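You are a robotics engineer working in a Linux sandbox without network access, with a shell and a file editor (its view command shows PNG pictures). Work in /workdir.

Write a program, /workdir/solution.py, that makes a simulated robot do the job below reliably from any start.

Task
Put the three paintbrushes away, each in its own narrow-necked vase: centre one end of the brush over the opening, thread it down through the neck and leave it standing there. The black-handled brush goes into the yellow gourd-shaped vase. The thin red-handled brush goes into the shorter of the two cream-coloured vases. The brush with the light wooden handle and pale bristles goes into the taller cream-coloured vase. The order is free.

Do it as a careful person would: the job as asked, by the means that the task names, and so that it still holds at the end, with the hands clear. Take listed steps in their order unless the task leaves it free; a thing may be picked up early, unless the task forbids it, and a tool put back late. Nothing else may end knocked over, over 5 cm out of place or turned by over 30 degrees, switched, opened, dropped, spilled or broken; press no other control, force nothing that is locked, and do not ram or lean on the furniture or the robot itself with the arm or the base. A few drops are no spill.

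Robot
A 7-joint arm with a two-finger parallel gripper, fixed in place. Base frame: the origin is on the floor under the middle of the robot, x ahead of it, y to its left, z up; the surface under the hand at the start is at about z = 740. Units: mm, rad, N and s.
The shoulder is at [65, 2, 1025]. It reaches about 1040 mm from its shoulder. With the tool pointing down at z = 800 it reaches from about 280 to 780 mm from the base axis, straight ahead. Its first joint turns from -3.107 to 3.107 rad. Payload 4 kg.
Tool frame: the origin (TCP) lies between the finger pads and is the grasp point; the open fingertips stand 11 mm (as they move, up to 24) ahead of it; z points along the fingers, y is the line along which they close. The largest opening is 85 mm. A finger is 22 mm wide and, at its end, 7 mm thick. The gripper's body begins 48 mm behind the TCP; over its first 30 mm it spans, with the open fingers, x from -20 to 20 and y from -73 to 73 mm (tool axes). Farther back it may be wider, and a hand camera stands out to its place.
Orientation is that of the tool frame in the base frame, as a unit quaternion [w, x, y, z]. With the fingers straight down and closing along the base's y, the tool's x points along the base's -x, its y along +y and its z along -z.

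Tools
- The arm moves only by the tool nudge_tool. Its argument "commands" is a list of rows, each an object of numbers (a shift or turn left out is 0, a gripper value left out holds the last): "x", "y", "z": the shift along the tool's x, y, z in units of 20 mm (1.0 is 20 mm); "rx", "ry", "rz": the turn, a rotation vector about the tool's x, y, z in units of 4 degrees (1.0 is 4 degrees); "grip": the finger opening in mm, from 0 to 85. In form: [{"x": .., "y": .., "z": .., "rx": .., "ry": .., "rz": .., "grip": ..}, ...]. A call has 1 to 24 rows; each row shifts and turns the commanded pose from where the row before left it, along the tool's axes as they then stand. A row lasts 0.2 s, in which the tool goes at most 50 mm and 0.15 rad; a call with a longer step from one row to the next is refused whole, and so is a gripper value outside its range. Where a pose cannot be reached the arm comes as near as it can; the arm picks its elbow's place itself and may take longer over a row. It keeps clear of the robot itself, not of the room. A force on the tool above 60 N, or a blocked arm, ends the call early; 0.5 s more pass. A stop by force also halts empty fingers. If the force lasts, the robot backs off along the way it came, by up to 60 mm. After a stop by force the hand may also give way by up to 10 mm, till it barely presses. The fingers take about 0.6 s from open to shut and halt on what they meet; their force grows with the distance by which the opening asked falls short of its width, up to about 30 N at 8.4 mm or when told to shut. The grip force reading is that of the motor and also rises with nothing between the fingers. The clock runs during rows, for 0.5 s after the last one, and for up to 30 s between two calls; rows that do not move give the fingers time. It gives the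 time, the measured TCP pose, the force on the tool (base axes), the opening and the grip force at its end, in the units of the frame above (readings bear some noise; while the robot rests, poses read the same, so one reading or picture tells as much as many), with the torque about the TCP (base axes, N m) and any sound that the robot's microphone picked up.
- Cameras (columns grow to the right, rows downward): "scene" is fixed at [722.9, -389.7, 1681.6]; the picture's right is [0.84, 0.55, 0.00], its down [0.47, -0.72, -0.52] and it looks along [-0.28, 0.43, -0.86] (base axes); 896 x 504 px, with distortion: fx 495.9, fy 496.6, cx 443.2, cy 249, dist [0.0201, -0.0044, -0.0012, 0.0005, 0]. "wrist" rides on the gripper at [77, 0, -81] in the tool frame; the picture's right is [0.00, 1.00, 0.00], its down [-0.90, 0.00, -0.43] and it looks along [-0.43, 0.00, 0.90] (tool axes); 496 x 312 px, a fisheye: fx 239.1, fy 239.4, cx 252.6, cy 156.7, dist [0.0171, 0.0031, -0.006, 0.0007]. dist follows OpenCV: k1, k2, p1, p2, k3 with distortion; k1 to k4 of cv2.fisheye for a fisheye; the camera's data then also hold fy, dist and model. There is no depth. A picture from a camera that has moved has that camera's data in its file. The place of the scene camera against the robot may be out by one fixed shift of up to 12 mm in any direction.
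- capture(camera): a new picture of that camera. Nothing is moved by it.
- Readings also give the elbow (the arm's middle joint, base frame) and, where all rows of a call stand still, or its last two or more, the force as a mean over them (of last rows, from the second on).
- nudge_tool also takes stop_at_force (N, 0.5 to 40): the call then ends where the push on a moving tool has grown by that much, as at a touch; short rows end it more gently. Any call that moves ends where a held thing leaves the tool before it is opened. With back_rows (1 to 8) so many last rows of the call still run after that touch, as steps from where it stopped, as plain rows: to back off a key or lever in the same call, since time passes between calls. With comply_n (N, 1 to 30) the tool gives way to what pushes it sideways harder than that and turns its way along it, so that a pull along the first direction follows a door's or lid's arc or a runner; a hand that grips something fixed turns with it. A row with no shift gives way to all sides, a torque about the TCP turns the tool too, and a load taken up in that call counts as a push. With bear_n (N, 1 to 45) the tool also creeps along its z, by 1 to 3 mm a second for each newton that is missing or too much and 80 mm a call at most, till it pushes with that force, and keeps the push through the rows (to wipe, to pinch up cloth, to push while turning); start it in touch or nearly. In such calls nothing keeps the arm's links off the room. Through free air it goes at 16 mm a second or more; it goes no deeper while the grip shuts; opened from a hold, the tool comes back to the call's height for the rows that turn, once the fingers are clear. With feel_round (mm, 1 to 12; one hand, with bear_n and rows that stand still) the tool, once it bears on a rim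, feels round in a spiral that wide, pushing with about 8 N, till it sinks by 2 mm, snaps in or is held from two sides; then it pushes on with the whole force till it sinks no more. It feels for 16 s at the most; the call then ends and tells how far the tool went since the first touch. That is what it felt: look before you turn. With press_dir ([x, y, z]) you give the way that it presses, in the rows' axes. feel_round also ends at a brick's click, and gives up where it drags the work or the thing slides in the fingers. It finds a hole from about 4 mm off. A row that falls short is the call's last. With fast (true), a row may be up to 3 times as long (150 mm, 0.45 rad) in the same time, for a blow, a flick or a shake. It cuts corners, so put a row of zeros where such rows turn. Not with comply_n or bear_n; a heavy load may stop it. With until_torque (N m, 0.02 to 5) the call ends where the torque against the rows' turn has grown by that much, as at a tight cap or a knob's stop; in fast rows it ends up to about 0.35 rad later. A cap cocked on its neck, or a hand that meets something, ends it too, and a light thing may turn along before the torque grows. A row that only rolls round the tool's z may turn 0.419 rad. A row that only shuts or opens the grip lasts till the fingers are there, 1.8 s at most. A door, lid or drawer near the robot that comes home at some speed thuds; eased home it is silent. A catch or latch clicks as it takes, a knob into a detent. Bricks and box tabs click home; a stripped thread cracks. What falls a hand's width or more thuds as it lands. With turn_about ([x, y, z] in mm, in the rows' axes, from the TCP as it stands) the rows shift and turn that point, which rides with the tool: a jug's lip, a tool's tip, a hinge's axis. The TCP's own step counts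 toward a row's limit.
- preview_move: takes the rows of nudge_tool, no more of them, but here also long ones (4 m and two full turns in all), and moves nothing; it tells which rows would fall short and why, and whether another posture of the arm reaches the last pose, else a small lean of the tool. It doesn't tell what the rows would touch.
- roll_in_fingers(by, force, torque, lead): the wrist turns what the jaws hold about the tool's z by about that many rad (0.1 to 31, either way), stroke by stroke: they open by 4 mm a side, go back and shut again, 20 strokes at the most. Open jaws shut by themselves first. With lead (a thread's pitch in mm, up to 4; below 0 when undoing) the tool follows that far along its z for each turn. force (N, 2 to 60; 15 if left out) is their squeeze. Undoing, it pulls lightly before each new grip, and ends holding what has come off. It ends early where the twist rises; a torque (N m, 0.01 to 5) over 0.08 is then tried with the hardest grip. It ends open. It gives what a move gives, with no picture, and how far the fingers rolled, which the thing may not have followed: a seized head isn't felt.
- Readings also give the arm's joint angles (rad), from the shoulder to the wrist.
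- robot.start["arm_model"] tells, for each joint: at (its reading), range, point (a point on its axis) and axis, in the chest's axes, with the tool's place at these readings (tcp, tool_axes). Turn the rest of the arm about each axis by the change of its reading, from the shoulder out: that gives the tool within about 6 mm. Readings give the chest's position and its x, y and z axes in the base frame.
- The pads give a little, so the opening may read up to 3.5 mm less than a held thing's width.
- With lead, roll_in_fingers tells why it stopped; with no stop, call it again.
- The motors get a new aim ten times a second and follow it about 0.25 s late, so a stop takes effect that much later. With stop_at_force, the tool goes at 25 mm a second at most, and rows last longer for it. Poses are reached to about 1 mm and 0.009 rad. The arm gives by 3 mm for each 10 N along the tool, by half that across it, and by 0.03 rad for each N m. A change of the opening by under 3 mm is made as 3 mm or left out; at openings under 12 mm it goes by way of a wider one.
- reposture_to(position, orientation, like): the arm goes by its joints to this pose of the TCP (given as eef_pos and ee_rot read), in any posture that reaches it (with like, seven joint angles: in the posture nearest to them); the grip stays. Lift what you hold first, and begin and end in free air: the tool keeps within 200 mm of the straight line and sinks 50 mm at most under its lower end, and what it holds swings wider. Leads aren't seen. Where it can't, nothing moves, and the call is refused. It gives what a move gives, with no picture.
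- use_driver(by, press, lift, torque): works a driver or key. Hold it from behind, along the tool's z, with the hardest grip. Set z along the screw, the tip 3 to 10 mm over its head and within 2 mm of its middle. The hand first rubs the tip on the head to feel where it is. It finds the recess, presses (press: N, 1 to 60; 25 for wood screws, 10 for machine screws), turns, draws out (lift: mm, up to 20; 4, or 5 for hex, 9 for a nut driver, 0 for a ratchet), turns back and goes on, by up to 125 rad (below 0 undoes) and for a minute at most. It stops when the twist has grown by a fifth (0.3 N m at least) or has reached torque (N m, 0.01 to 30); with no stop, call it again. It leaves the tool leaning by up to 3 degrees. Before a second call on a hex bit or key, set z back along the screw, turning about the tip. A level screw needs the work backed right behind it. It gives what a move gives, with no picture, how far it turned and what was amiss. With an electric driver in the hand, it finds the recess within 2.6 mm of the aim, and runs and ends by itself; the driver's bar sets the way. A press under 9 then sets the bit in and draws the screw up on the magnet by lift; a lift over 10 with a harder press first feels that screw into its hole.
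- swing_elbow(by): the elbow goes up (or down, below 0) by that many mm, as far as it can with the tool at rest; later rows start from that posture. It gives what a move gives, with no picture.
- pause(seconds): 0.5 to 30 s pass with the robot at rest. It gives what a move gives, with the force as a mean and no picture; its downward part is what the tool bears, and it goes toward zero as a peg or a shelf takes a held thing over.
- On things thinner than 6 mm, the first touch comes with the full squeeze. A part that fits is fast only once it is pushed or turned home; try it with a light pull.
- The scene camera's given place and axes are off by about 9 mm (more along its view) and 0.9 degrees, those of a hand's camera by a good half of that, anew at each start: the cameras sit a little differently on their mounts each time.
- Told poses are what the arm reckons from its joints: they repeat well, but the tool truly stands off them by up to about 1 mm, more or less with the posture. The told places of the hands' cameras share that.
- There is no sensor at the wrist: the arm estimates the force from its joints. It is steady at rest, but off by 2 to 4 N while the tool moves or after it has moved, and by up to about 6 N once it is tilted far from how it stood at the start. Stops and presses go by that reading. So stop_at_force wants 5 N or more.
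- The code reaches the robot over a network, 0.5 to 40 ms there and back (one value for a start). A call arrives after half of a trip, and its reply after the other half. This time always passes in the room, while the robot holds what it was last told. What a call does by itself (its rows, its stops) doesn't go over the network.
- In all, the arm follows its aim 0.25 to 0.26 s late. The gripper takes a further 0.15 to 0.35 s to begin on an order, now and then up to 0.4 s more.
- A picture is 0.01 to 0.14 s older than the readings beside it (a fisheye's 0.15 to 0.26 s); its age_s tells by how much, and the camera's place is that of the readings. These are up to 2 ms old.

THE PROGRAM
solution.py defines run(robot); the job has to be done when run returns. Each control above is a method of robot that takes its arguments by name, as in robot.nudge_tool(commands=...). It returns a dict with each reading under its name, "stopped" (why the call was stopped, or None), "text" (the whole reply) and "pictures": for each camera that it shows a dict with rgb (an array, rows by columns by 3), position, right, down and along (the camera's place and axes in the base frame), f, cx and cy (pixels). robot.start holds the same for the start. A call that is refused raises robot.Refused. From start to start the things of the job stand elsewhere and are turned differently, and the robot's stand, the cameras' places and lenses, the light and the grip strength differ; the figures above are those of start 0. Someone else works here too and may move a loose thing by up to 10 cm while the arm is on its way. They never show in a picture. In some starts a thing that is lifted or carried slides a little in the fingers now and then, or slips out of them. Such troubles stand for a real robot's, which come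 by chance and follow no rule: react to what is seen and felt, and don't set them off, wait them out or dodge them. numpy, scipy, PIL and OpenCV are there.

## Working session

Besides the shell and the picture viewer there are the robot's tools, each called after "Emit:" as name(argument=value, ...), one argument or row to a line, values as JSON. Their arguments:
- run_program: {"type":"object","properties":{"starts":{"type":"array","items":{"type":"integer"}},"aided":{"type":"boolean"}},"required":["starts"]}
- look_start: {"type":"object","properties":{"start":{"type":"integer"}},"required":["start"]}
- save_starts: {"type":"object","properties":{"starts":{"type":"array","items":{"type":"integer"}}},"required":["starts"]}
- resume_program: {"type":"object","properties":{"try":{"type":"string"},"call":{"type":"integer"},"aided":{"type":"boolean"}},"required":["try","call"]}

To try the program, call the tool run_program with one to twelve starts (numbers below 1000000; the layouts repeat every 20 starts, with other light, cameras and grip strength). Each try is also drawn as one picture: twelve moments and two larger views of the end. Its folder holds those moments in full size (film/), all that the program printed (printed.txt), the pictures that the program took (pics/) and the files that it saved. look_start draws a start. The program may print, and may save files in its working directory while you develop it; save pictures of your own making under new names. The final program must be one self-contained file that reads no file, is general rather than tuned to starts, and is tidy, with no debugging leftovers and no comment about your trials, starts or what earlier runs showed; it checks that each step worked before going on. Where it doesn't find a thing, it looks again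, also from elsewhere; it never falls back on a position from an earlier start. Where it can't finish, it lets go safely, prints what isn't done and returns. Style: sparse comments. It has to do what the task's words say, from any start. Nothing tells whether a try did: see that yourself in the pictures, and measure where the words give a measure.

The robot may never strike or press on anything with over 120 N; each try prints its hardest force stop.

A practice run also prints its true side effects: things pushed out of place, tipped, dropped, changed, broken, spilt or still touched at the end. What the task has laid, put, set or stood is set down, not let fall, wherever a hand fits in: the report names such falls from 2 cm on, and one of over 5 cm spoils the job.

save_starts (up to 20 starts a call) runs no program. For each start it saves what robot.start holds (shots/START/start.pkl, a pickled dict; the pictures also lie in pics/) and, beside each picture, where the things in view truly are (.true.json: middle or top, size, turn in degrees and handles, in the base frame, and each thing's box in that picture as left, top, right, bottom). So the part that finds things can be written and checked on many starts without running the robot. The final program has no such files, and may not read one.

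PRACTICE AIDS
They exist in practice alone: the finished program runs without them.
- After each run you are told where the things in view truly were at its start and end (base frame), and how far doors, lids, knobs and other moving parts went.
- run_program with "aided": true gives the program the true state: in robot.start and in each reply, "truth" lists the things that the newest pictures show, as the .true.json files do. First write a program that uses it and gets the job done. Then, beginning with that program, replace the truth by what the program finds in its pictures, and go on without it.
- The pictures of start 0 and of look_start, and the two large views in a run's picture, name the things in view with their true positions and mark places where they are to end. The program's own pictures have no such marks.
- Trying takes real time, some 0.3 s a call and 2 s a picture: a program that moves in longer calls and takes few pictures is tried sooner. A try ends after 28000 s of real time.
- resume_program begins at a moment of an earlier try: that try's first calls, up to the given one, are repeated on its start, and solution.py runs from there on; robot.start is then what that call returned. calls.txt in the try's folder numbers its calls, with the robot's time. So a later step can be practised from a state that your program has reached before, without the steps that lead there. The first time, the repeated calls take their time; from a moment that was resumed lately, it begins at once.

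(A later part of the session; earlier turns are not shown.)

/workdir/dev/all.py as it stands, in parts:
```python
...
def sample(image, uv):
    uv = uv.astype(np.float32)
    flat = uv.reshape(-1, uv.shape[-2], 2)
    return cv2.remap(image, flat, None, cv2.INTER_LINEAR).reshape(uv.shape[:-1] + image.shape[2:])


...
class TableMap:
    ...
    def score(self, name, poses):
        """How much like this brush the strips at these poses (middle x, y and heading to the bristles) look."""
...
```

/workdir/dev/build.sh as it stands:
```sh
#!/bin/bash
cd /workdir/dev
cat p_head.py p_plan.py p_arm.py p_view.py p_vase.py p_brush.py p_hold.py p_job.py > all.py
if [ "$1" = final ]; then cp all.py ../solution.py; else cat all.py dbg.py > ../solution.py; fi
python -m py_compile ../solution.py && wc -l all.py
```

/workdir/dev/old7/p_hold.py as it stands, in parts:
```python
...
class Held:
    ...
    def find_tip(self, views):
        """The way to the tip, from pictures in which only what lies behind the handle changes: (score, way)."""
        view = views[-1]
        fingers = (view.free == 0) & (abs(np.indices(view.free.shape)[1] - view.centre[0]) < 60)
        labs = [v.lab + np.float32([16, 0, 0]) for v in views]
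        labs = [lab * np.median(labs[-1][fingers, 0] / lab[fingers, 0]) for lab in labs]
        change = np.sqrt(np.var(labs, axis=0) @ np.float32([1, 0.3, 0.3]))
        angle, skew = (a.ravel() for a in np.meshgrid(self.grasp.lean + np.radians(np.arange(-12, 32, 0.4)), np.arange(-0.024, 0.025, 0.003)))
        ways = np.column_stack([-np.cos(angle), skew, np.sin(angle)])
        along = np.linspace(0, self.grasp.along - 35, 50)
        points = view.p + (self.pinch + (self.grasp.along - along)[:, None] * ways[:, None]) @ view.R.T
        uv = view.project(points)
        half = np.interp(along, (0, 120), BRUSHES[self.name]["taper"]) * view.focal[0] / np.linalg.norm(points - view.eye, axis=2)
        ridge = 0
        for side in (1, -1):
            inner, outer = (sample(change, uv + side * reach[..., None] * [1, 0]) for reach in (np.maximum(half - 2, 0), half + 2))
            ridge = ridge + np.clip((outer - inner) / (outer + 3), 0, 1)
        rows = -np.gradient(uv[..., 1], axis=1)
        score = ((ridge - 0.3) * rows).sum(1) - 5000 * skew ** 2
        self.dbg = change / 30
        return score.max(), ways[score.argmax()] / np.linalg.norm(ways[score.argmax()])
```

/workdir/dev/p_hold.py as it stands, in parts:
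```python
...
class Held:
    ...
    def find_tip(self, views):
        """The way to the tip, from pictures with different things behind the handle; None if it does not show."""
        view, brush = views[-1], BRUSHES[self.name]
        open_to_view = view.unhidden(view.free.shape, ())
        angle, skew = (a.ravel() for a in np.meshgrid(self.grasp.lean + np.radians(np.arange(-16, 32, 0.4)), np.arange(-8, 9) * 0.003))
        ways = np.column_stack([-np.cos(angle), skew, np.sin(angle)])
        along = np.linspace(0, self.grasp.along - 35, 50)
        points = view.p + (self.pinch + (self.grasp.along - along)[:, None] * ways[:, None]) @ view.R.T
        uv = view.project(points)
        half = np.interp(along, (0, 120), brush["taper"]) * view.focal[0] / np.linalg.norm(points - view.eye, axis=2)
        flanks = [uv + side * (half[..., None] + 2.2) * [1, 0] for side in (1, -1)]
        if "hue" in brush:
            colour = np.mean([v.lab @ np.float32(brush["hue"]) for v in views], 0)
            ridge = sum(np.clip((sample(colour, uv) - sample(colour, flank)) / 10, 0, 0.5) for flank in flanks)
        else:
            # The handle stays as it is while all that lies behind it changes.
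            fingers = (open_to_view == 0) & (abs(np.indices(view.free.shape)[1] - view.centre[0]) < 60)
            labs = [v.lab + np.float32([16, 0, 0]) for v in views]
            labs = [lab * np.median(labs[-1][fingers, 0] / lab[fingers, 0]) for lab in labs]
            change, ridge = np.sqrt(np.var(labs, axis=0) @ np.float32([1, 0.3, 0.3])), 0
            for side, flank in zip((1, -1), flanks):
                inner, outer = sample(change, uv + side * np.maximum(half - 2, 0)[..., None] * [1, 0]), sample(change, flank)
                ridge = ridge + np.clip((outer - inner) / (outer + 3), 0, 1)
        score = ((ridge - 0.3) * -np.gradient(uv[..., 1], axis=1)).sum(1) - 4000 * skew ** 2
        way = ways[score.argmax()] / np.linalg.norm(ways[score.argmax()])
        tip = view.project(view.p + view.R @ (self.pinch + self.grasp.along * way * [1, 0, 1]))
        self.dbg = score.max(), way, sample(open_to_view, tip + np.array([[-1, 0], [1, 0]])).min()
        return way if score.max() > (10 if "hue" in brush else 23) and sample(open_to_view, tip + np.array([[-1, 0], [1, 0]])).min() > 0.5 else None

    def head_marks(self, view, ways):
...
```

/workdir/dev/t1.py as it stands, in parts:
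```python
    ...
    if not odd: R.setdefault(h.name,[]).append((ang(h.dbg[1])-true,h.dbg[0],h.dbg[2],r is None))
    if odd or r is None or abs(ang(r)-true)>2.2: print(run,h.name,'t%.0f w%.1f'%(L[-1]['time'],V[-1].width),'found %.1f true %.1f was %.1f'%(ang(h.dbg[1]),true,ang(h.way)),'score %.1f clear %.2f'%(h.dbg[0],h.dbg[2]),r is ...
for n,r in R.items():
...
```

```bash
cd /workdir/dev && cp p_hold.py old8/p_hold2.py && python - <<'E'
def sub(f,a,b):
    s=open(f).read(); assert s.count(a)==1,(f,a,s.count(a)); open(f,'w').write(s.replace(a,b))
sub('p_hold.py','''                inner, outer = sample(change, uv + side * np.maximum(half - 2, 0)[..., None] * [1, 0]), sample(change, flank)
''','''                inner = sample(change, uv + side * np.maximum(half - 2, 0)[..., None] * [1, 0])
                outer = sample(np.maximum(change, KK * (cv2.erode(open_to_view, np.ones((1, EE))) == 0), dtype=np.float32), flank)
''')
sub('p_hold.py','''        self.dbg = score.max(), way, sample(open_to_view, tip + np.array([[-1, 0], [1, 0]])).min()
''','''        self.dbg = score.max(), way, sample(open_to_view, tip + np.array([[-1, 0], [1, 0]])).min()
        if "hue" not in brush: self.dbg3 = sample(change, uv[score.argmax(), :1] + np.arange(-8, 9, 2)[:, None] * [0, 1])
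''')
E
./build.sh; sed -i "s/r is None and 'NONE' or '')/r is None and 'NONE' or '',getattr(h,'dbg3',np.zeros(0)).round(0))/; s/^R={}/R={}; KK=float(os.environ['KK']); EE=int(os.environ['EE'])/" t1.py; (KK=4 EE=3 python t1.py | grep -v "red b" > o0.txt &  KK=3 EE=1 python t1.py | grep -v "red b" > o1.txt; wait); cat o0.txt o1.txt
```

```text
1078 all.py
007_start21 black brush t70 w11.9 found 19.2 true 20.0 was 22.0 score 44.4 clear 0.00 NONE [ 2.  2.  2.  3.  6. 33. 31. 24. 30.]
007_start21 wooden brush t219 w18.1 found 18.4 true 21.1 was 22.1 score 47.3 clear 1.00  [2. 2. 2. 2. 2. 2. 2. 1. 1.]
008_start33 black brush t291 w10.8 found 25.0 true 17.9 was 16.9 score 41.8 clear 1.00  [ 1.  0.  1.  2. 15. 20. 18. 27. 18.]
008_start33 black brush t304 w10.8 found 25.0 true 17.4 was 25.4 score 41.7 clear 1.00  [ 2.  1.  1.  3. 13. 37. 37. 37. 17.]
008_start35 wooden brush t454 w18.0 found 23.2 true 21.0 was 22.0 score 57.5 clear 1.00  [ 1.  2.  2.  3.  6. 36. 36. 33. 35.]
008_start36 black brush t76 w10.8 found 27.4 true 18.1 was 17.1 score 35.2 clear 1.00  [ 1.  1.  1.  3. 15. 33. 33. 34. 35.]
008_start36 black brush t86 w10.8 found 27.8 true 18.4 was 27.4 score 31.4 clear 1.00  [ 3.  2.  2.  3.  7. 39. 34. 34. 33.]
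011_start50 black brush t421 w7.6 found 29.6 true 22.0 was 22.0 score 22.0 clear 1.00 NONE [ 1.  1.  2.  2.  3. 15. 22. 16.  8.]
011_start50 black brush t517 w7.6 found 17.6 true 22.2 was 22.2 score 34.4 clear 1.00  [13. 16. 34. 34. 16. 28. 11. 12. 14.]
011_start50 black brush t613 w7.6 found 19.2 true 21.9 was 21.9 score 35.6 clear 1.00  [ 2.  3.  9. 15. 34. 34. 14. 22. 21.]
wooden brush 36 36 err -0.55 0.74 scores [32.89 37.56 44.8  44.98 45.4 ] clear [1. 1. 1. 1. 1. 1.]
black brush 35 34 err -0.67 0.46 scores [42.45 42.98 43.16 43.75 44.43] clear [0. 1. 1. 1. 1. 1.]
007_start21 black brush t70 w11.9 found 19.2 true 20.0 was 22.0 score 39.6 clear 0.00 NONE [ 2.  2.  2.  3.  6. 33. 31. 24. 30.]
007_start21 wooden brush t219 w18.1 found 18.4 true 21.1 was 22.1 score 47.3 clear 1.00  [2. 2. 2. 2. 2. 2. 2. 1. 1.]
008_start33 black brush t291 w10.8 found 25.4 true 17.9 was 16.9 score 40.1 clear 1.00  [ 1.  0.  0.  1.  7. 19. 19. 19. 30.]
008_start33 black brush t304 w10.8 found 25.0 true 17.4 was 25.4 score 40.8 clear 1.00  [ 2.  1.  1.  3. 13. 37. 37. 37. 17.]
008_start35 wooden brush t454 w18.0 found 23.2 true 21.0 was 22.0 score 57.5 clear 1.00  [ 1.  2.  2.  3.  6. 36. 36. 33. 35.]
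008_start36 black brush t76 w10.8 found 27.4 true 18.1 was 17.1 score 29.0 clear 1.00  [ 1.  2.  2.  3. 17. 34. 34. 35. 34.]
008_start36 black brush t86 w10.8 found 27.8 true 18.4 was 27.4 score 26.2 clear 1.00  [ 3.  2.  2.  3.  7. 39. 34. 34. 33.]
011_start50 black brush t421 w7.6 found 28.8 true 22.0 was 22.0 score 16.6 clear 1.00 NONE [ 2.  2.  2.  3. 15. 22. 14.  9.  7.]
011_start50 black brush t517 w7.6 found 17.6 true 22.2 was 22.2 score 28.6 clear 1.00  [13. 16. 34. 34. 16. 28. 11. 12. 14.]
011_start50 black brush t613 w7.6 found 16.8 true 21.9 was 21.9 score 30.2 clear 1.00  [14. 31. 35. 19. 16. 28. 10. 13. 15.]
wooden brush 36 36 err -0.55 0.74 scores [32.89 37.56 44.8  44.98 45.4 ] clear [1. 1. 1. 1. 1. 1.]
black brush 35 34 err -0.67 0.45 scores [39.61 40.94 41.97 42.22 42.63] clear [0. 1. 1. 1. 1. 1.]
```

```bash
cd /workdir/dev && python - <<'E'
def sub(f,a,b):
    s=open(f).read(); assert s.count(a)==1,(f,a,s.count(a)); open(f,'w').write(s.replace(a,b))
s=open('p_hold.py').read()
a=s.index("            change, ridge = np.sqrt"); b=s.index("        score = ((ridge")
s=s[:a]+'''            change = np.sqrt(np.var(labs, axis=0) @ np.float32([1, 0.3, 0.3]))
            beside = np.maximum(change, 4 * (cv2.erode(open_to_view, np.ones((1, 3))) == 0), dtype=np.float32)
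            ridge = -np.clip(sample(change, uv) / KK - 1, 0, EE)
            for side, flank in zip((1, -1), flanks):
                inner, outer = sample(change, uv + side * np.maximum(half - 2, 0)[..., None] * [1, 0]), sample(beside, flank)
                ridge += np.clip((outer - inner) / (outer + 3), 0, 1)
'''+s[b:]
open('p_hold.py','w').write(s)
E
./build.sh;  (KK=6 EE=1 python t1.py | grep -v "red b" > o0.txt &  KK=8 EE=2 python t1.py | grep -v "red b" > o1.txt; wait); cat o0.txt o1.txt
```

```text
1079 all.py
007_start21 black brush t70 w11.9 found 19.2 true 20.0 was 22.0 score 44.4 clear 0.00 NONE [ 2.  2.  2.  3.  6. 33. 31. 24. 30.]
007_start21 wooden brush t219 w18.1 found 18.4 true 21.1 was 22.1 score 47.3 clear 1.00  [2. 2. 2. 2. 2. 2. 2. 1. 1.]
008_start33 black brush t291 w10.8 found 25.4 true 17.9 was 16.9 score 41.7 clear 1.00  [ 1.  0.  0.  1.  7. 19. 19. 19. 30.]
008_start33 black brush t304 w10.8 found 25.4 true 17.4 was 25.4 score 41.6 clear 1.00  [ 2.  1.  1.  2.  6. 26. 38. 37. 30.]
008_start35 wooden brush t454 w18.0 found 23.2 true 21.0 was 22.0 score 57.5 clear 1.00  [ 1.  2.  2.  3.  6. 36. 36. 33. 35.]
008_start36 black brush t76 w10.8 found 27.8 true 18.1 was 17.1 score 34.9 clear 1.00  [ 1.  1.  2.  2.  5. 31. 34. 34. 35.]
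008_start36 black brush t86 w10.8 found 27.8 true 18.4 was 27.4 score 31.3 clear 1.00  [ 3.  2.  2.  3.  7. 39. 34. 34. 33.]
011_start50 black brush t421 w7.6 found 29.6 true 22.0 was 22.0 score 22.0 clear 1.00 NONE [ 1.  1.  2.  2.  3. 15. 22. 16.  8.]
011_start50 black brush t517 w7.6 found 21.6 true 22.2 was 22.2 score 33.3 clear 1.00  [ 1.  1.  1.  2.  5. 15. 26. 34. 20.]
011_start50 black brush t613 w7.6 found 20.8 true 21.9 was 21.9 score 34.1 clear 1.00  [ 1.  1.  2.  3. 12. 15. 35. 34. 12.]
wooden brush 36 36 err -0.33 0.74 scores [32.85 37.56 44.7  44.74 44.78] clear [1. 1. 1. 1. 1. 1.]
black brush 35 34 err -0.31 0.46 scores [42.33 42.52 42.84 43.34 44.38] clear [0. 1. 1. 1. 1. 1.]
007_start21 black brush t70 w11.9 found 19.2 true 20.0 was 22.0 score 44.4 clear 0.00 NONE [ 2.  2.  2.  3.  6. 33. 31. 24. 30.]
007_start21 wooden brush t219 w18.1 found 18.4 true 21.1 was 22.1 score 47.3 clear 1.00  [2. 2. 2. 2. 2. 2. 2. 1. 1.]
008_start33 black brush t291 w10.8 found 25.4 true 17.9 was 16.9 score 41.8 clear 1.00  [ 1.  0.  0.  1.  7. 19. 19. 19. 30.]
008_start33 black brush t304 w10.8 found 25.4 true 17.4 was 25.4 score 41.7 clear 1.00  [ 2.  1.  1.  2.  6. 26. 38. 37. 30.]
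008_start35 wooden brush t454 w18.0 found 23.2 true 21.0 was 22.0 score 57.5 clear 1.00  [ 1.  2.  2.  3.  6. 36. 36. 33. 35.]
008_start36 black brush t76 w10.8 found 27.8 true 18.1 was 17.1 score 34.9 clear 1.00  [ 1.  1.  2.  2.  5. 31. 34. 34. 35.]
008_start36 black brush t86 w10.8 found 27.8 true 18.4 was 27.4 score 31.4 clear 1.00  [ 3.  2.  2.  3.  7. 39. 34. 34. 33.]
011_start50 black brush t421 w7.6 found 29.6 true 22.0 was 22.0 score 22.0 clear 1.00 NONE [ 1.  1.  2.  2.  3. 15. 22. 16.  8.]
011_start50 black brush t517 w7.6 found 21.2 true 22.2 was 22.2 score 33.5 clear 1.00  [ 1.  1.  1.  3. 11. 16. 33. 34. 15.]
011_start50 black brush t613 w7.6 found 20.8 true 21.9 was 21.9 score 34.5 clear 1.00  [ 1.  1.  2.  3. 12. 15. 35. 34. 12.]
wooden brush 36 36 err -0.39 0.73 scores [32.89 37.56 44.8  44.84 44.9 ] clear [1. 1. 1. 1. 1. 1.]
black brush 35 34 err -0.36 0.48 scores [42.42 42.74 43.   43.46 44.43] clear [0. 1. 1. 1. 1. 1.]
```

```bash
cd /workdir/dev && cat p_hold.py && cat build.sh
```

```text
def hand_pose(name, pose, grasp):
    """Where the tool stands when its shut fingers touch the table round a brush that lies at pose."""
    R = tool_axes(pose[2] + (np.pi if grasp.side < 0 else 0), grasp.lean)
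    p = [*pose[:2], 0] + heading(pose[2]) * (grasp.along - length_of(name) / 2) - R @ [5 * np.sign(grasp.lean), 0, 21]
    p[2] = TABLE + 11 * abs(np.sin(grasp.lean)) + 24 * np.cos(grasp.lean)
    return p, R


def look_pose(target, height, yaw, side=0.0):
    """The tool's pose that puts the camera this high over a target, beside it by side times as much."""
    R = tool_axes(yaw, -0.3)
    return target + height * (UP - side * R[:, 1]) - R @ CAMERA, R


class Held:
    """A brush in the fingers: the pinched point of its axis and the way to its tip, in the tool's frame."""

    def __init__(self, name, pose, grasp, p, R):
        self.name, self.grasp = name, grasp
        self.pinch = ([*pose[:2], TABLE + 5] + heading(pose[2]) * (grasp.along - length_of(name) / 2) - p) @ R * [1, 0, 1]
        way = -heading(pose[2]) @ R * [1, 0, 1]
        self.way = self.first_way = way / np.linalg.norm(way)
        self.first_view, self.tries = None, 0

    def spheres(self, spare=0.0):
        """Spheres that cover the brush, grown by spare times their distance from the fingers."""
        ends, halves, *_ = zip(*BRUSHES[self.name]["parts"])
        along = np.arange(0, ends[-1], 4.0)
        out = self.grasp.along - along
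        return np.column_stack([self.pinch + out[:, None] * self.way, np.take(halves, np.searchsorted(ends, along)) + spare * abs(out)])

    def upright(self, tip, yaw):
        """The tool's pose in which the brush hangs straight down with its tip at this point."""
        forward = np.cross([0, 1, 0], self.way)
        forward /= np.linalg.norm(forward)
        R = np.column_stack([-UP, heading(yaw), np.cross(-UP, heading(yaw))]) @ [self.way, forward, np.cross(self.way, forward)]
        return tip + UP * self.grasp.along - R @ self.pinch, R

    def find_tip(self, views):
        """The way to the tip, from pictures with different things behind the handle; None if it does not show."""
        view, brush = views[-1], BRUSHES[self.name]
        open_to_view = view.unhidden(view.free.shape, ())
        angle, skew = (a.ravel() for a in np.meshgrid(self.grasp.lean + np.radians(np.arange(-16, 32, 0.4)), np.arange(-8, 9) * 0.003))
        ways = np.column_stack([-np.cos(angle), skew, np.sin(angle)])
        along = np.linspace(0, self.grasp.along - 35, 50)
        points = view.p + (self.pinch + (self.grasp.along - along)[:, None] * ways[:, None]) @ view.R.T
        uv = view.project(points)
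        half = np.interp(along, (0, 120), brush["taper"]) * view.focal[0] / np.linalg.norm(points - view.eye, axis=2)
        flanks = [uv + side * (half[..., None] + 2.2) * [1, 0] for side in (1, -1)]
        if "hue" in brush:
            colour = np.mean([v.lab @ np.float32(brush["hue"]) for v in views], 0)
            ridge = sum(np.clip((sample(colour, uv) - sample(colour, flank)) / 10, 0, 0.5) for flank in flanks)
        else:
            # The handle stays as it is while all that lies behind it changes.
            fingers = (open_to_view == 0) & (abs(np.indices(view.free.shape)[1] - view.centre[0]) < 60)
            labs = [v.lab + np.float32([16, 0, 0]) for v in views]
            labs = [lab * np.median(labs[-1][fingers, 0] / lab[fingers, 0]) for lab in labs]
            change = np.sqrt(np.var(labs, axis=0) @ np.float32([1, 0.3, 0.3]))
            beside = np.maximum(change, 4 * (cv2.erode(open_to_view, np.ones((1, 3))) == 0), dtype=np.float32)
            ridge = -np.clip(sample(change, uv) / KK - 1, 0, EE)
            for side, flank in zip((1, -1), flanks):
                inner, outer = sample(change, uv + side * np.maximum(half - 2, 0)[..., None] * [1, 0]), sample(beside, flank)
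                ridge += np.clip((outer - inner) / (outer + 3), 0, 1)
        score = ((ridge - 0.3) * -np.gradient(uv[..., 1], axis=1)).sum(1) - 4000 * skew ** 2
        way = ways[score.argmax()] / np.linalg.norm(ways[score.argmax()])
        tip = view.project(view.p + view.R @ (self.pinch + self.grasp.along * way * [1, 0, 1]))
        self.dbg = score.max(), way, sample(open_to_view, tip + np.array([[-1, 0], [1, 0]])).min()
        if "hue" not in brush: self.dbg3 = sample(change, uv[score.argmax(), :1] + np.arange(-8, 9, 2)[:, None] * [0, 1])
        return way if score.max() > (10 if "hue" in brush else 23) and sample(open_to_view, tip + np.array([[-1, 0], [1, 0]])).min() > 0.5 else None

    def head_marks(self, view, ways):
        """The edges that cross the brush's head, for each way it may lie."""
        out = np.arange(6, length_of(self.name) - self.grasp.along + 3, 0.25)
        tone = cv2.GaussianBlur(tones(view.lab), (0, 0), sigmaX=3, sigmaY=1)
        edges = unlike(np.gradient(tone, axis=0), np.float32([0.12, 0.02, 0.03]))
        marks = sample(edges, view.project(view.p + (self.pinch - out[:, None] * ways[:, None]) @ view.R.T))
        marks -= marks.mean(1, keepdims=True)
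        return marks / (np.linalg.norm(marks, axis=1, keepdims=True) + 1e-9)

    def follow(self, way, before, after):
        """The way to the tip in a later picture, as the head shows it, given the way in an earlier one."""
        ways = Rot.from_rotvec(np.radians(np.arange(-60, 61) / 4)[:, None] * [0, 1, 0]).apply(way)
        alike = self.head_marks(after, ways) @ self.head_marks(before, way[None])[0]
        self.dbg2 = alike.max(), alike[60], (alike.argmax() - 60) / 4
        return ways[alike.argmax()] if alike.max() > alike[60] + 0.25 else way
#!/bin/bash
cd /workdir/dev
cat p_head.py p_plan.py p_arm.py p_view.py p_vase.py p_brush.py p_hold.py p_job.py > all.py
if [ "$1" = final ]; then cp all.py ../solution.py; else cat all.py dbg.py > ../solution.py; fi
python -m py_compile ../solution.py && wc -l all.py
```

```bash
cd /workdir/dev && cat p_job.py
```

```text
def near(pose, other, distance):
    return np.linalg.norm(pose[:2] - other[:2]) < distance and np.cos(pose[2] - other[2]) > 0.99


def head_grasps(name):
    """Grasps from which the brush can be threaded, the best first."""
    return [Grasp(BRUSHES[name]["grip"], 1, np.radians(lean)) for lean in (22, 17, 28)]


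def other_grasps(name):
    """Sets of grasps that serve to move the brush, those near its balance point first."""
    return [[Grasp(length_of(name) * share, side, np.radians(lean)) for share in shares for side in (1, -1) for lean in leans]
            for shares in ((0.6,), (0.5, 0.7), (0.38, 0.8), (0.25, 0.88), (0.13,)) for leans in ((0, 12, -12), (25, -25))]


class Job:
    def __init__(self, robot):
        self.arm = Arm(robot)
        self.plan = self.arm.plan
        self.mount = np.zeros(6)
        self.vases, self.lying, self.filled, self.missed = {}, {}, set(), []
        self.unseen = Counter()
        self.tone = self.map = self.held = None

    def picture(self):
        arm = self.arm
        arm.rest()
        picture = arm.robot.capture(camera="wrist")["pictures"]["wrist"]
        return View(picture, arm.p, arm.R, arm.width, self.mount, self.held.spheres() if self.held else ())

    def look(self, xy, height, yaws=YAWS, side=0.0):
        """A picture from over a point of the table, or None if the hand cannot get there."""
        poses = [look_pose(np.array([*xy, TABLE]), height, yaw, side) for yaw in yaws]
        if self.arm.enter([[pose] for pose in poses if self.plan.hand_gap(*pose) > 15]) is None:
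            return None
        return self.picture()

    def inspect(self, xy, height, side=0.0):
        """Look at a place, and follow up any vase in view that is not where it was."""
        view = self.look(xy, height, side=side)
        for name, place in list(self.vases.items()) if view else ():
            match = vase_match(view, name, place)
            if match is not None and match < 0.3 and self.unseen[name] < 4:
                self.seek_vase(name)
        return view

    def survey(self, stations):
        return [view for x, y, yaw in stations if (view := self.look((x, y), 450, yaw + np.array([0, 0.3, -0.3])))]

    def note_vase(self, name, xy):
        outline = OUTLINES[name]
        if name in self.filled:
            top, end = outline[-1, 0], next(length_of(b) for b in BRUSHES if BRUSHES[b]["vase"] == name) + 10
            outline = np.vstack([outline, [(h, 20 + (h - top) / 4) for h in np.arange(top + 4, end, 4)]])
        self.vases[name], self.plan.obstacles[name], self.unseen[name] = xy, (xy, outline), 0
        self.plan.far_side = max(self.plan.far_side, xy[0] + 50)

    def get_bearings(self):
        """Find the vases, the camera's true mount and the brushes."""
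        views = []
        for stations in (STATIONS, OTHER_STATIONS):
            views += self.survey(stations)
            spots = {name: spots for name in VASES if (spots := spot_vase(views, name, CORNER, SIZE))}
            for name, xy in (calibrate(spots, self.mount) if spots else {}).items():
                if sum((vase_match(view, name, xy) or 0) > 0.45 for view in views) >= 2:
                    self.note_vase(name, xy)
            if len(self.vases) == len(VASES):
                break
        else:
            print("Not all vases were found.")
        if not views:
            raise Setback("the table could not be looked at")
        self.tone = table_tone(views)
        self.find_brushes(views)

    def find_brushes(self, views):
        self.map, self.lying = TableMap(views, CORNER, SIZE, self.tone, self.plan.obstacles), {}
        for name in self.left():
            score, pose = self.map.find(name, self.lying)
            if score > BRUSHES[name]["least"]:
                self.lying[name] = pose

    def left(self):
        return [name for name in BRUSHES if BRUSHES[name]["vase"] not in self.filled]

    def locate(self, name):
        """See a brush from above; if it is not where it was, look from the sides, then all over the table."""
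        self.arm.grip(85)
        for stations in ((), STATIONS, OTHER_STATIONS):
            if views := self.survey(stations):
                self.find_brushes(views)
            last, views = self.lying.pop(name, None), []
            for side in () if last is None else (0, 0.5, -0.5):
                views += filter(None, [self.inspect(last[:2], 330, side)])
                if views:
                    score, pose = TableMap(views, last[:2] - 230, (460, 460), self.tone, self.plan.obstacles).find(name, self.lying)
                    if score > BRUSHES[name]["least"] and (side < 0 or near(pose, last, 12)):
                        self.lying[name], self.plan.far_side = pose, max(self.plan.far_side, min(pose[0] + 80, 800))
                        return True
        return False

    def seek_vase(self, name):
        """Find a vase again that is not where it was."""
        xy, views = self.vases[name], []
        for side in (0.4, -0.4, 0.2, -0.2):
            views += filter(None, [self.look(xy, 470, side=side)])
            spots = spot_vase(views, name, xy - 160, np.array([320, 320]))
            if len(spots) >= 2:
                place = fit_vases([(view, name) for view, _ in spots], {name: spots[0][1]}, (4, 3, 2))[name]
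                if max(vase_match(view, name, place) or 0 for view, _ in spots) > 0.42:
                    return self.note_vase(name, place)
        self.unseen[name] += 1

    def face(self, name):
        """A picture that shows the vase where it is known to be."""
        for side in (0.3, -0.3, 0.2, -0.2):
            view = self.inspect(self.vases[name], 450, side)
            if view and (vase_match(view, name, self.vases[name]) or 0) > 0.35:
                self.note_vase(name, fit_vases([(view, name)], {name: self.vases[name]}, (4, 2))[name])
                return view
        raise Setback(f"the {name} was not found")

    def pick_paths(self, name, pose, grasps, margin):
        """The grasps that keep the hand clear, each with its path down to the table."""
        options = []
        for grasp in grasps:
            p, R = hand_pose(name, pose, grasp)
            path = [(p + UP * height, R) for height in (190, 130, 90, 60, 30, 0)]
            if min(self.plan.hand_gap(*step) for step in path) > margin:
                options.append((grasp, path))
        return options

    def hover(self, name):
        """Go over the brush, ready for the best grasp that can be made and has not failed twice; gives it."""
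        pose = self.lying[name]
        missed = np.array([grasp.along for other, grasp, _ in self.missed if near(pose, other, 12)])
        choices = [([grasp], 8) for grasp in head_grasps(name)]
        choices += [(grasps, margin) for grasps in other_grasps(name) for margin in (20, 6)]
        for grasps, margin in choices + [(grasps, 0) for grasps in other_grasps(name)]:
            options = self.pick_paths(name, pose, [g for g in grasps if np.sum(abs(missed - g.along) < 18) < 2], margin)
            index = self.arm.enter([path for _, path in options])
            if index is not None:
                return options[index][0]
        raise Setback("the hand cannot get at it")

    def pick(self, name, grasp):
        """Take up the brush over which the hand hovers."""
        arm, pose, width = self.arm, self.lying[name], BRUSHES[name]["width"]
        p, R = hand_pose(name, pose, grasp)
        # The opening tells where along the brush the fingers are; on its side it gives another, the same each time.
        expected = np.array([width] + [opening for other, _, opening in self.missed if near(pose, other, 12)])
        self.missed.append((pose, grasp, 0))
        arm.grip(width + 18)
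        arm.line(p + UP * 110, R)
        if not arm.lower(p + UP * 25, 5, 12):
            raise Setback("the hand did not get down to it")
        arm.line(p + UP * 5, R, step=4, stop_at_force=8)
        touched = not arm.line(p - UP * 5, step=0.8, stop_at_force=6) and arm.p[2] > p[2] - 3
        if arm.p[2] > p[2] + 3:
            raise Setback("the fingers met something above the table")
        arm.line(arm.p + UP * 1.2 if touched else p)
        held = Held(name, pose, grasp, arm.p, arm.R)
        arm.grip(0)
        self.missed[-1] = pose, grasp, arm.width
        if not 3.3 < arm.width < width + 2 or (grasp in head_grasps(name) and abs(expected - arm.width).min() > 0.5):
            arm.grip(max(arm.width + 8, width + 18))
            raise Setback("the fingers did not shut on it")
        self.missed.clear()
        self.held, arm.holding, self.plan.load = held, True, held.spheres(0.12)
        held.first_view = self.picture()
        self.lift(pose, p, R)

    def lift(self, pose, p, R):
        """Lift the held brush; if it lay near an edge, bring it in over the table where there is room."""
        inward = np.append(np.maximum([450, -100] - pose[:2], 0), 0)
        self.arm.line(p + UP * 20, step=8)
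        for height in (40, 120) if inward.any() else ():
            low = p + UP * height
            path = np.vstack([np.linspace(low, low + inward, 10), np.linspace(low, p + UP * 190, 10) + inward])
            if self.plan.hand_gap(path, R).min() > 15:
                self.arm.line(low, R)
                self.arm.line(low + inward, R)
                p = p + inward
                break
        self.arm.line(p + UP * 190, R)

    def let_go(self, width):
        self.held, self.arm.holding, self.plan.load = None, False, np.zeros((0, 4))
        self.arm.grip(width)

    def free_spots(self, name):
        """Poses on bare table, the roomiest first."""
        room = np.minimum(self.map.room(), self.map.distance(name, self.lying))
        poses = np.array([(x, y, yaw) for x in range(440, 620, 30) for y in range(-100, 440, 30) for yaw in np.arange(12) * np.pi / 6])
        ways = np.column_stack([np.cos(poses[:, 2]), np.sin(poses[:, 2])])
        points = poses[:, None, :2] + np.linspace(-0.5, 0.5, 21)[:, None] * length_of(name) * ways[:, None]
        least = sample(room, (points - CORNER)[..., ::-1]).min(1)
        return [poses[i] for i in np.argsort(-least) if least[i] > 15]

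    def laying_paths(self):
        """Ways to lay the held brush where it can be taken by its head, as (pose, path)."""
        name, load, options = self.held.name, self.plan.load, []
        self.plan.load = np.zeros((0, 4))
        for pose in self.free_spots(name):
            again = self.pick_paths(name, pose, head_grasps(name)[:1], 25)
            down = self.pick_paths(name, pose, [self.held.grasp], 25) if again else []
            if down and self.plan.postures([again[0][1]], self.arm.q):
                options.append((pose, down[0][1]))
                if len(options) == 12:
                    break
        self.plan.load = load
        return options

    def lay_down(self):
        """Lay the held brush on bare table, or else where it came from."""
        arm, name = self.arm, self.held.name
        options = self.laying_paths()
        if options:
            known = dict(self.vases)
            self.inspect(np.mean([pose[:2] for pose, _ in options], 0), 450)
            if any(self.vases[vase] is not xy for vase, xy in known.items()):
                options = self.laying_paths()
        index = arm.enter([path for _, path in options])
        if index is None:
            p, R = hand_pose(name, self.lying[name], self.held.grasp)
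            if arm.enter([[(p + UP * height, R) for height in (190, 90, 0)]]) is None:
                raise Setback("no place to lay it down was reached")
        else:
            self.lying[name], (p, R) = options[index][0], options[index][1][-1]
        arm.line(p + UP * 30, R)
        arm.lower(p + UP * 1.5, 2, 8)
        self.let_go(arm.width + 14)
        arm.line(arm.p + UP * 130)

    def mouth(self, vase):
        return np.array([*self.vases[vase], TABLE + OUTLINES[vase][-1, 0]])

    def depth(self, vase):
        """How far under the rim the tip goes: to the floor, or till the fingers are just over the rim."""
        return min(OUTLINES[vase][-1, 0] - 6, self.held.grasp.along - 20)

    def line_up(self, vase):
        """Pass over the vase with the brush upright and see how it hangs; gives the hand's yaw and the last picture."""
        arm, held, mouth = self.arm, self.held, self.mouth(vase)
        for _ in range(4):
            options = []
            for yaw in np.radians(np.arange(0, 360, 15)):
                sweep = [held.upright(mouth + 35 * UP - back * heading(yaw), yaw) for back in SWEEP]
                down = [held.upright(mouth - depth * UP, yaw) for depth in np.linspace(0, self.depth(vase), 4)]
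                p, R = down[-1]
                away = [(p - 50 * R[:, 2] + height * UP, R) for height in (20, 150)]
                if min(self.plan.hand_gap(*step, vase) for step in sweep + down + away[1:]) > 8:
                    options.append((yaw, sweep + down + away))
            index = arm.enter([path for _, path in options])
            if index is None:
                raise Setback(f"the hand cannot get over the {vase}")
            (yaw, path), views = options[index], []
            for step in path[:len(SWEEP)]:
                arm.line(*step)
                views.append(self.picture())
            way = held.find_tip(views)
            if way is None:
                # A fresh grip sets it straight again; if the tip stays hidden even then, the head has to tell.
                self.unseen[held.name] += 1
                if self.unseen[held.name] < 3:
                    held.tries = TRIES
                    raise Setback("its tip does not show")
                way = held.follow(held.first_way, held.first_view, views[-1])
            swung, held.way = np.linalg.norm(way - held.way), way
            self.plan.load = held.spheres(0.12)
            if swung < 0.07:
                return yaw, views[-1]
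        raise Setback("it could not be lined up")

    def thread(self, vase):
        """Lower the held brush through the neck, let it go and see that it stands there."""
        arm, held = self.arm, self.held
        held.tries += 1
        empty = self.face(vase)
        yaw, lined_up = self.line_up(vase)
        over, R = held.upright(self.mouth(vase) + 30 * UP, yaw)
        arm.line(over, R)
        arm.line(over, R)
        try:
            self.descend(vase, over, lined_up)
        except Setback:
            arm.line(over, R, step=10)
            raise
        arm.holding = False
        arm.grip(arm.width + 8)
        self.let_go(60)
        self.lying[held.name] = np.array([*self.vases[vase], yaw])
        self.filled.add(vase)
        self.note_vase(vase, self.vases[vase])
        arm.line(arm.p - 50 * R[:, 2] + 20 * UP, step=10)
        arm.line(arm.p + 130 * UP)
        if arm.enter([[(empty.p, empty.R)]]) is not None and mouth_change(vase, empty, self.picture(), self.vases[vase]) < 0.055:
            self.filled.remove(vase)
            raise Setback(f"it does not show in the {vase}")
        del self.lying[held.name]

    def descend(self, vase, over, lined_up):
        """Go down from 30 mm over the rim, with a look as soon as the tip is in."""
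        arm, held = self.arm, self.held
        entered = arm.lower(over - 35 * UP, 5, 8)
        view = self.picture()
        if not mouth_shows(view, vase, self.vases[vase]):
            raise Setback(f"the {vase} is not under it")
        if held.follow(held.way, lined_up, view) is not held.way:
            raise Setback("it slid in the fingers")
        goal = over - (30 + self.depth(vase)) * UP
        if entered and arm.lower((arm.p + goal) / 2, 5, 8):
            arm.lower(goal, 5, 8)
        if arm.p[2] > goal[2] + 22:
            raise Setback("it did not go down the neck")

    def rise(self):
        low = self.plan.lowest(self.arm.p, self.arm.R)
        if low < TABLE + 130:
            self.arm.line(self.arm.p + UP * (TABLE + 130 - low), step=15)

    def put_away(self, name):
        """Try till the brush is in its vase or cannot be found; it does not stay in the hand."""
        vase = BRUSHES[name]["vase"]
        for to_go in range(16, 0, -1):
            hopeless = to_go <= 2 or self.unseen[vase] >= 4
            try:
                self.rise()
                if self.held is None:
                    if hopeless or not self.locate(name):
                        return
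                    self.pick(name, self.hover(name))
                if self.held.grasp in head_grasps(name) and self.held.tries < TRIES and not hopeless:
                    return self.thread(vase)
                self.lay_down()
            except Setback as setback:
                print(f"{name}: {setback}")
                if self.held and not self.arm.holding:
                    self.lying[name] = np.array([*self.arm.p[:2], 0])
                    self.let_go(40)

    def crowding(self, name):
        if name not in self.lying:
            return np.inf
        return self.plan.hand_gap(*hand_pose(name, self.lying[name], head_grasps(name)[0]))

    def work(self):
        self.get_bearings()
        for _ in range(2):
            for name in sorted(self.left(), key=self.crowding):
                if BRUSHES[name]["vase"] in self.vases:
                    self.put_away(name)
                if self.held:
                    raise Setback(f"the {name} could not be put down")


def run(robot):
    job = Job(robot)
    try:
        job.work()
        job.rise()
    except (Setback, robot.Refused) as trouble:
        print(f"Stopped: {trouble}")
    for name in job.left():
        print(f"Not done: the {name} is not in the {BRUSHES[name]['vase']}.")
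```

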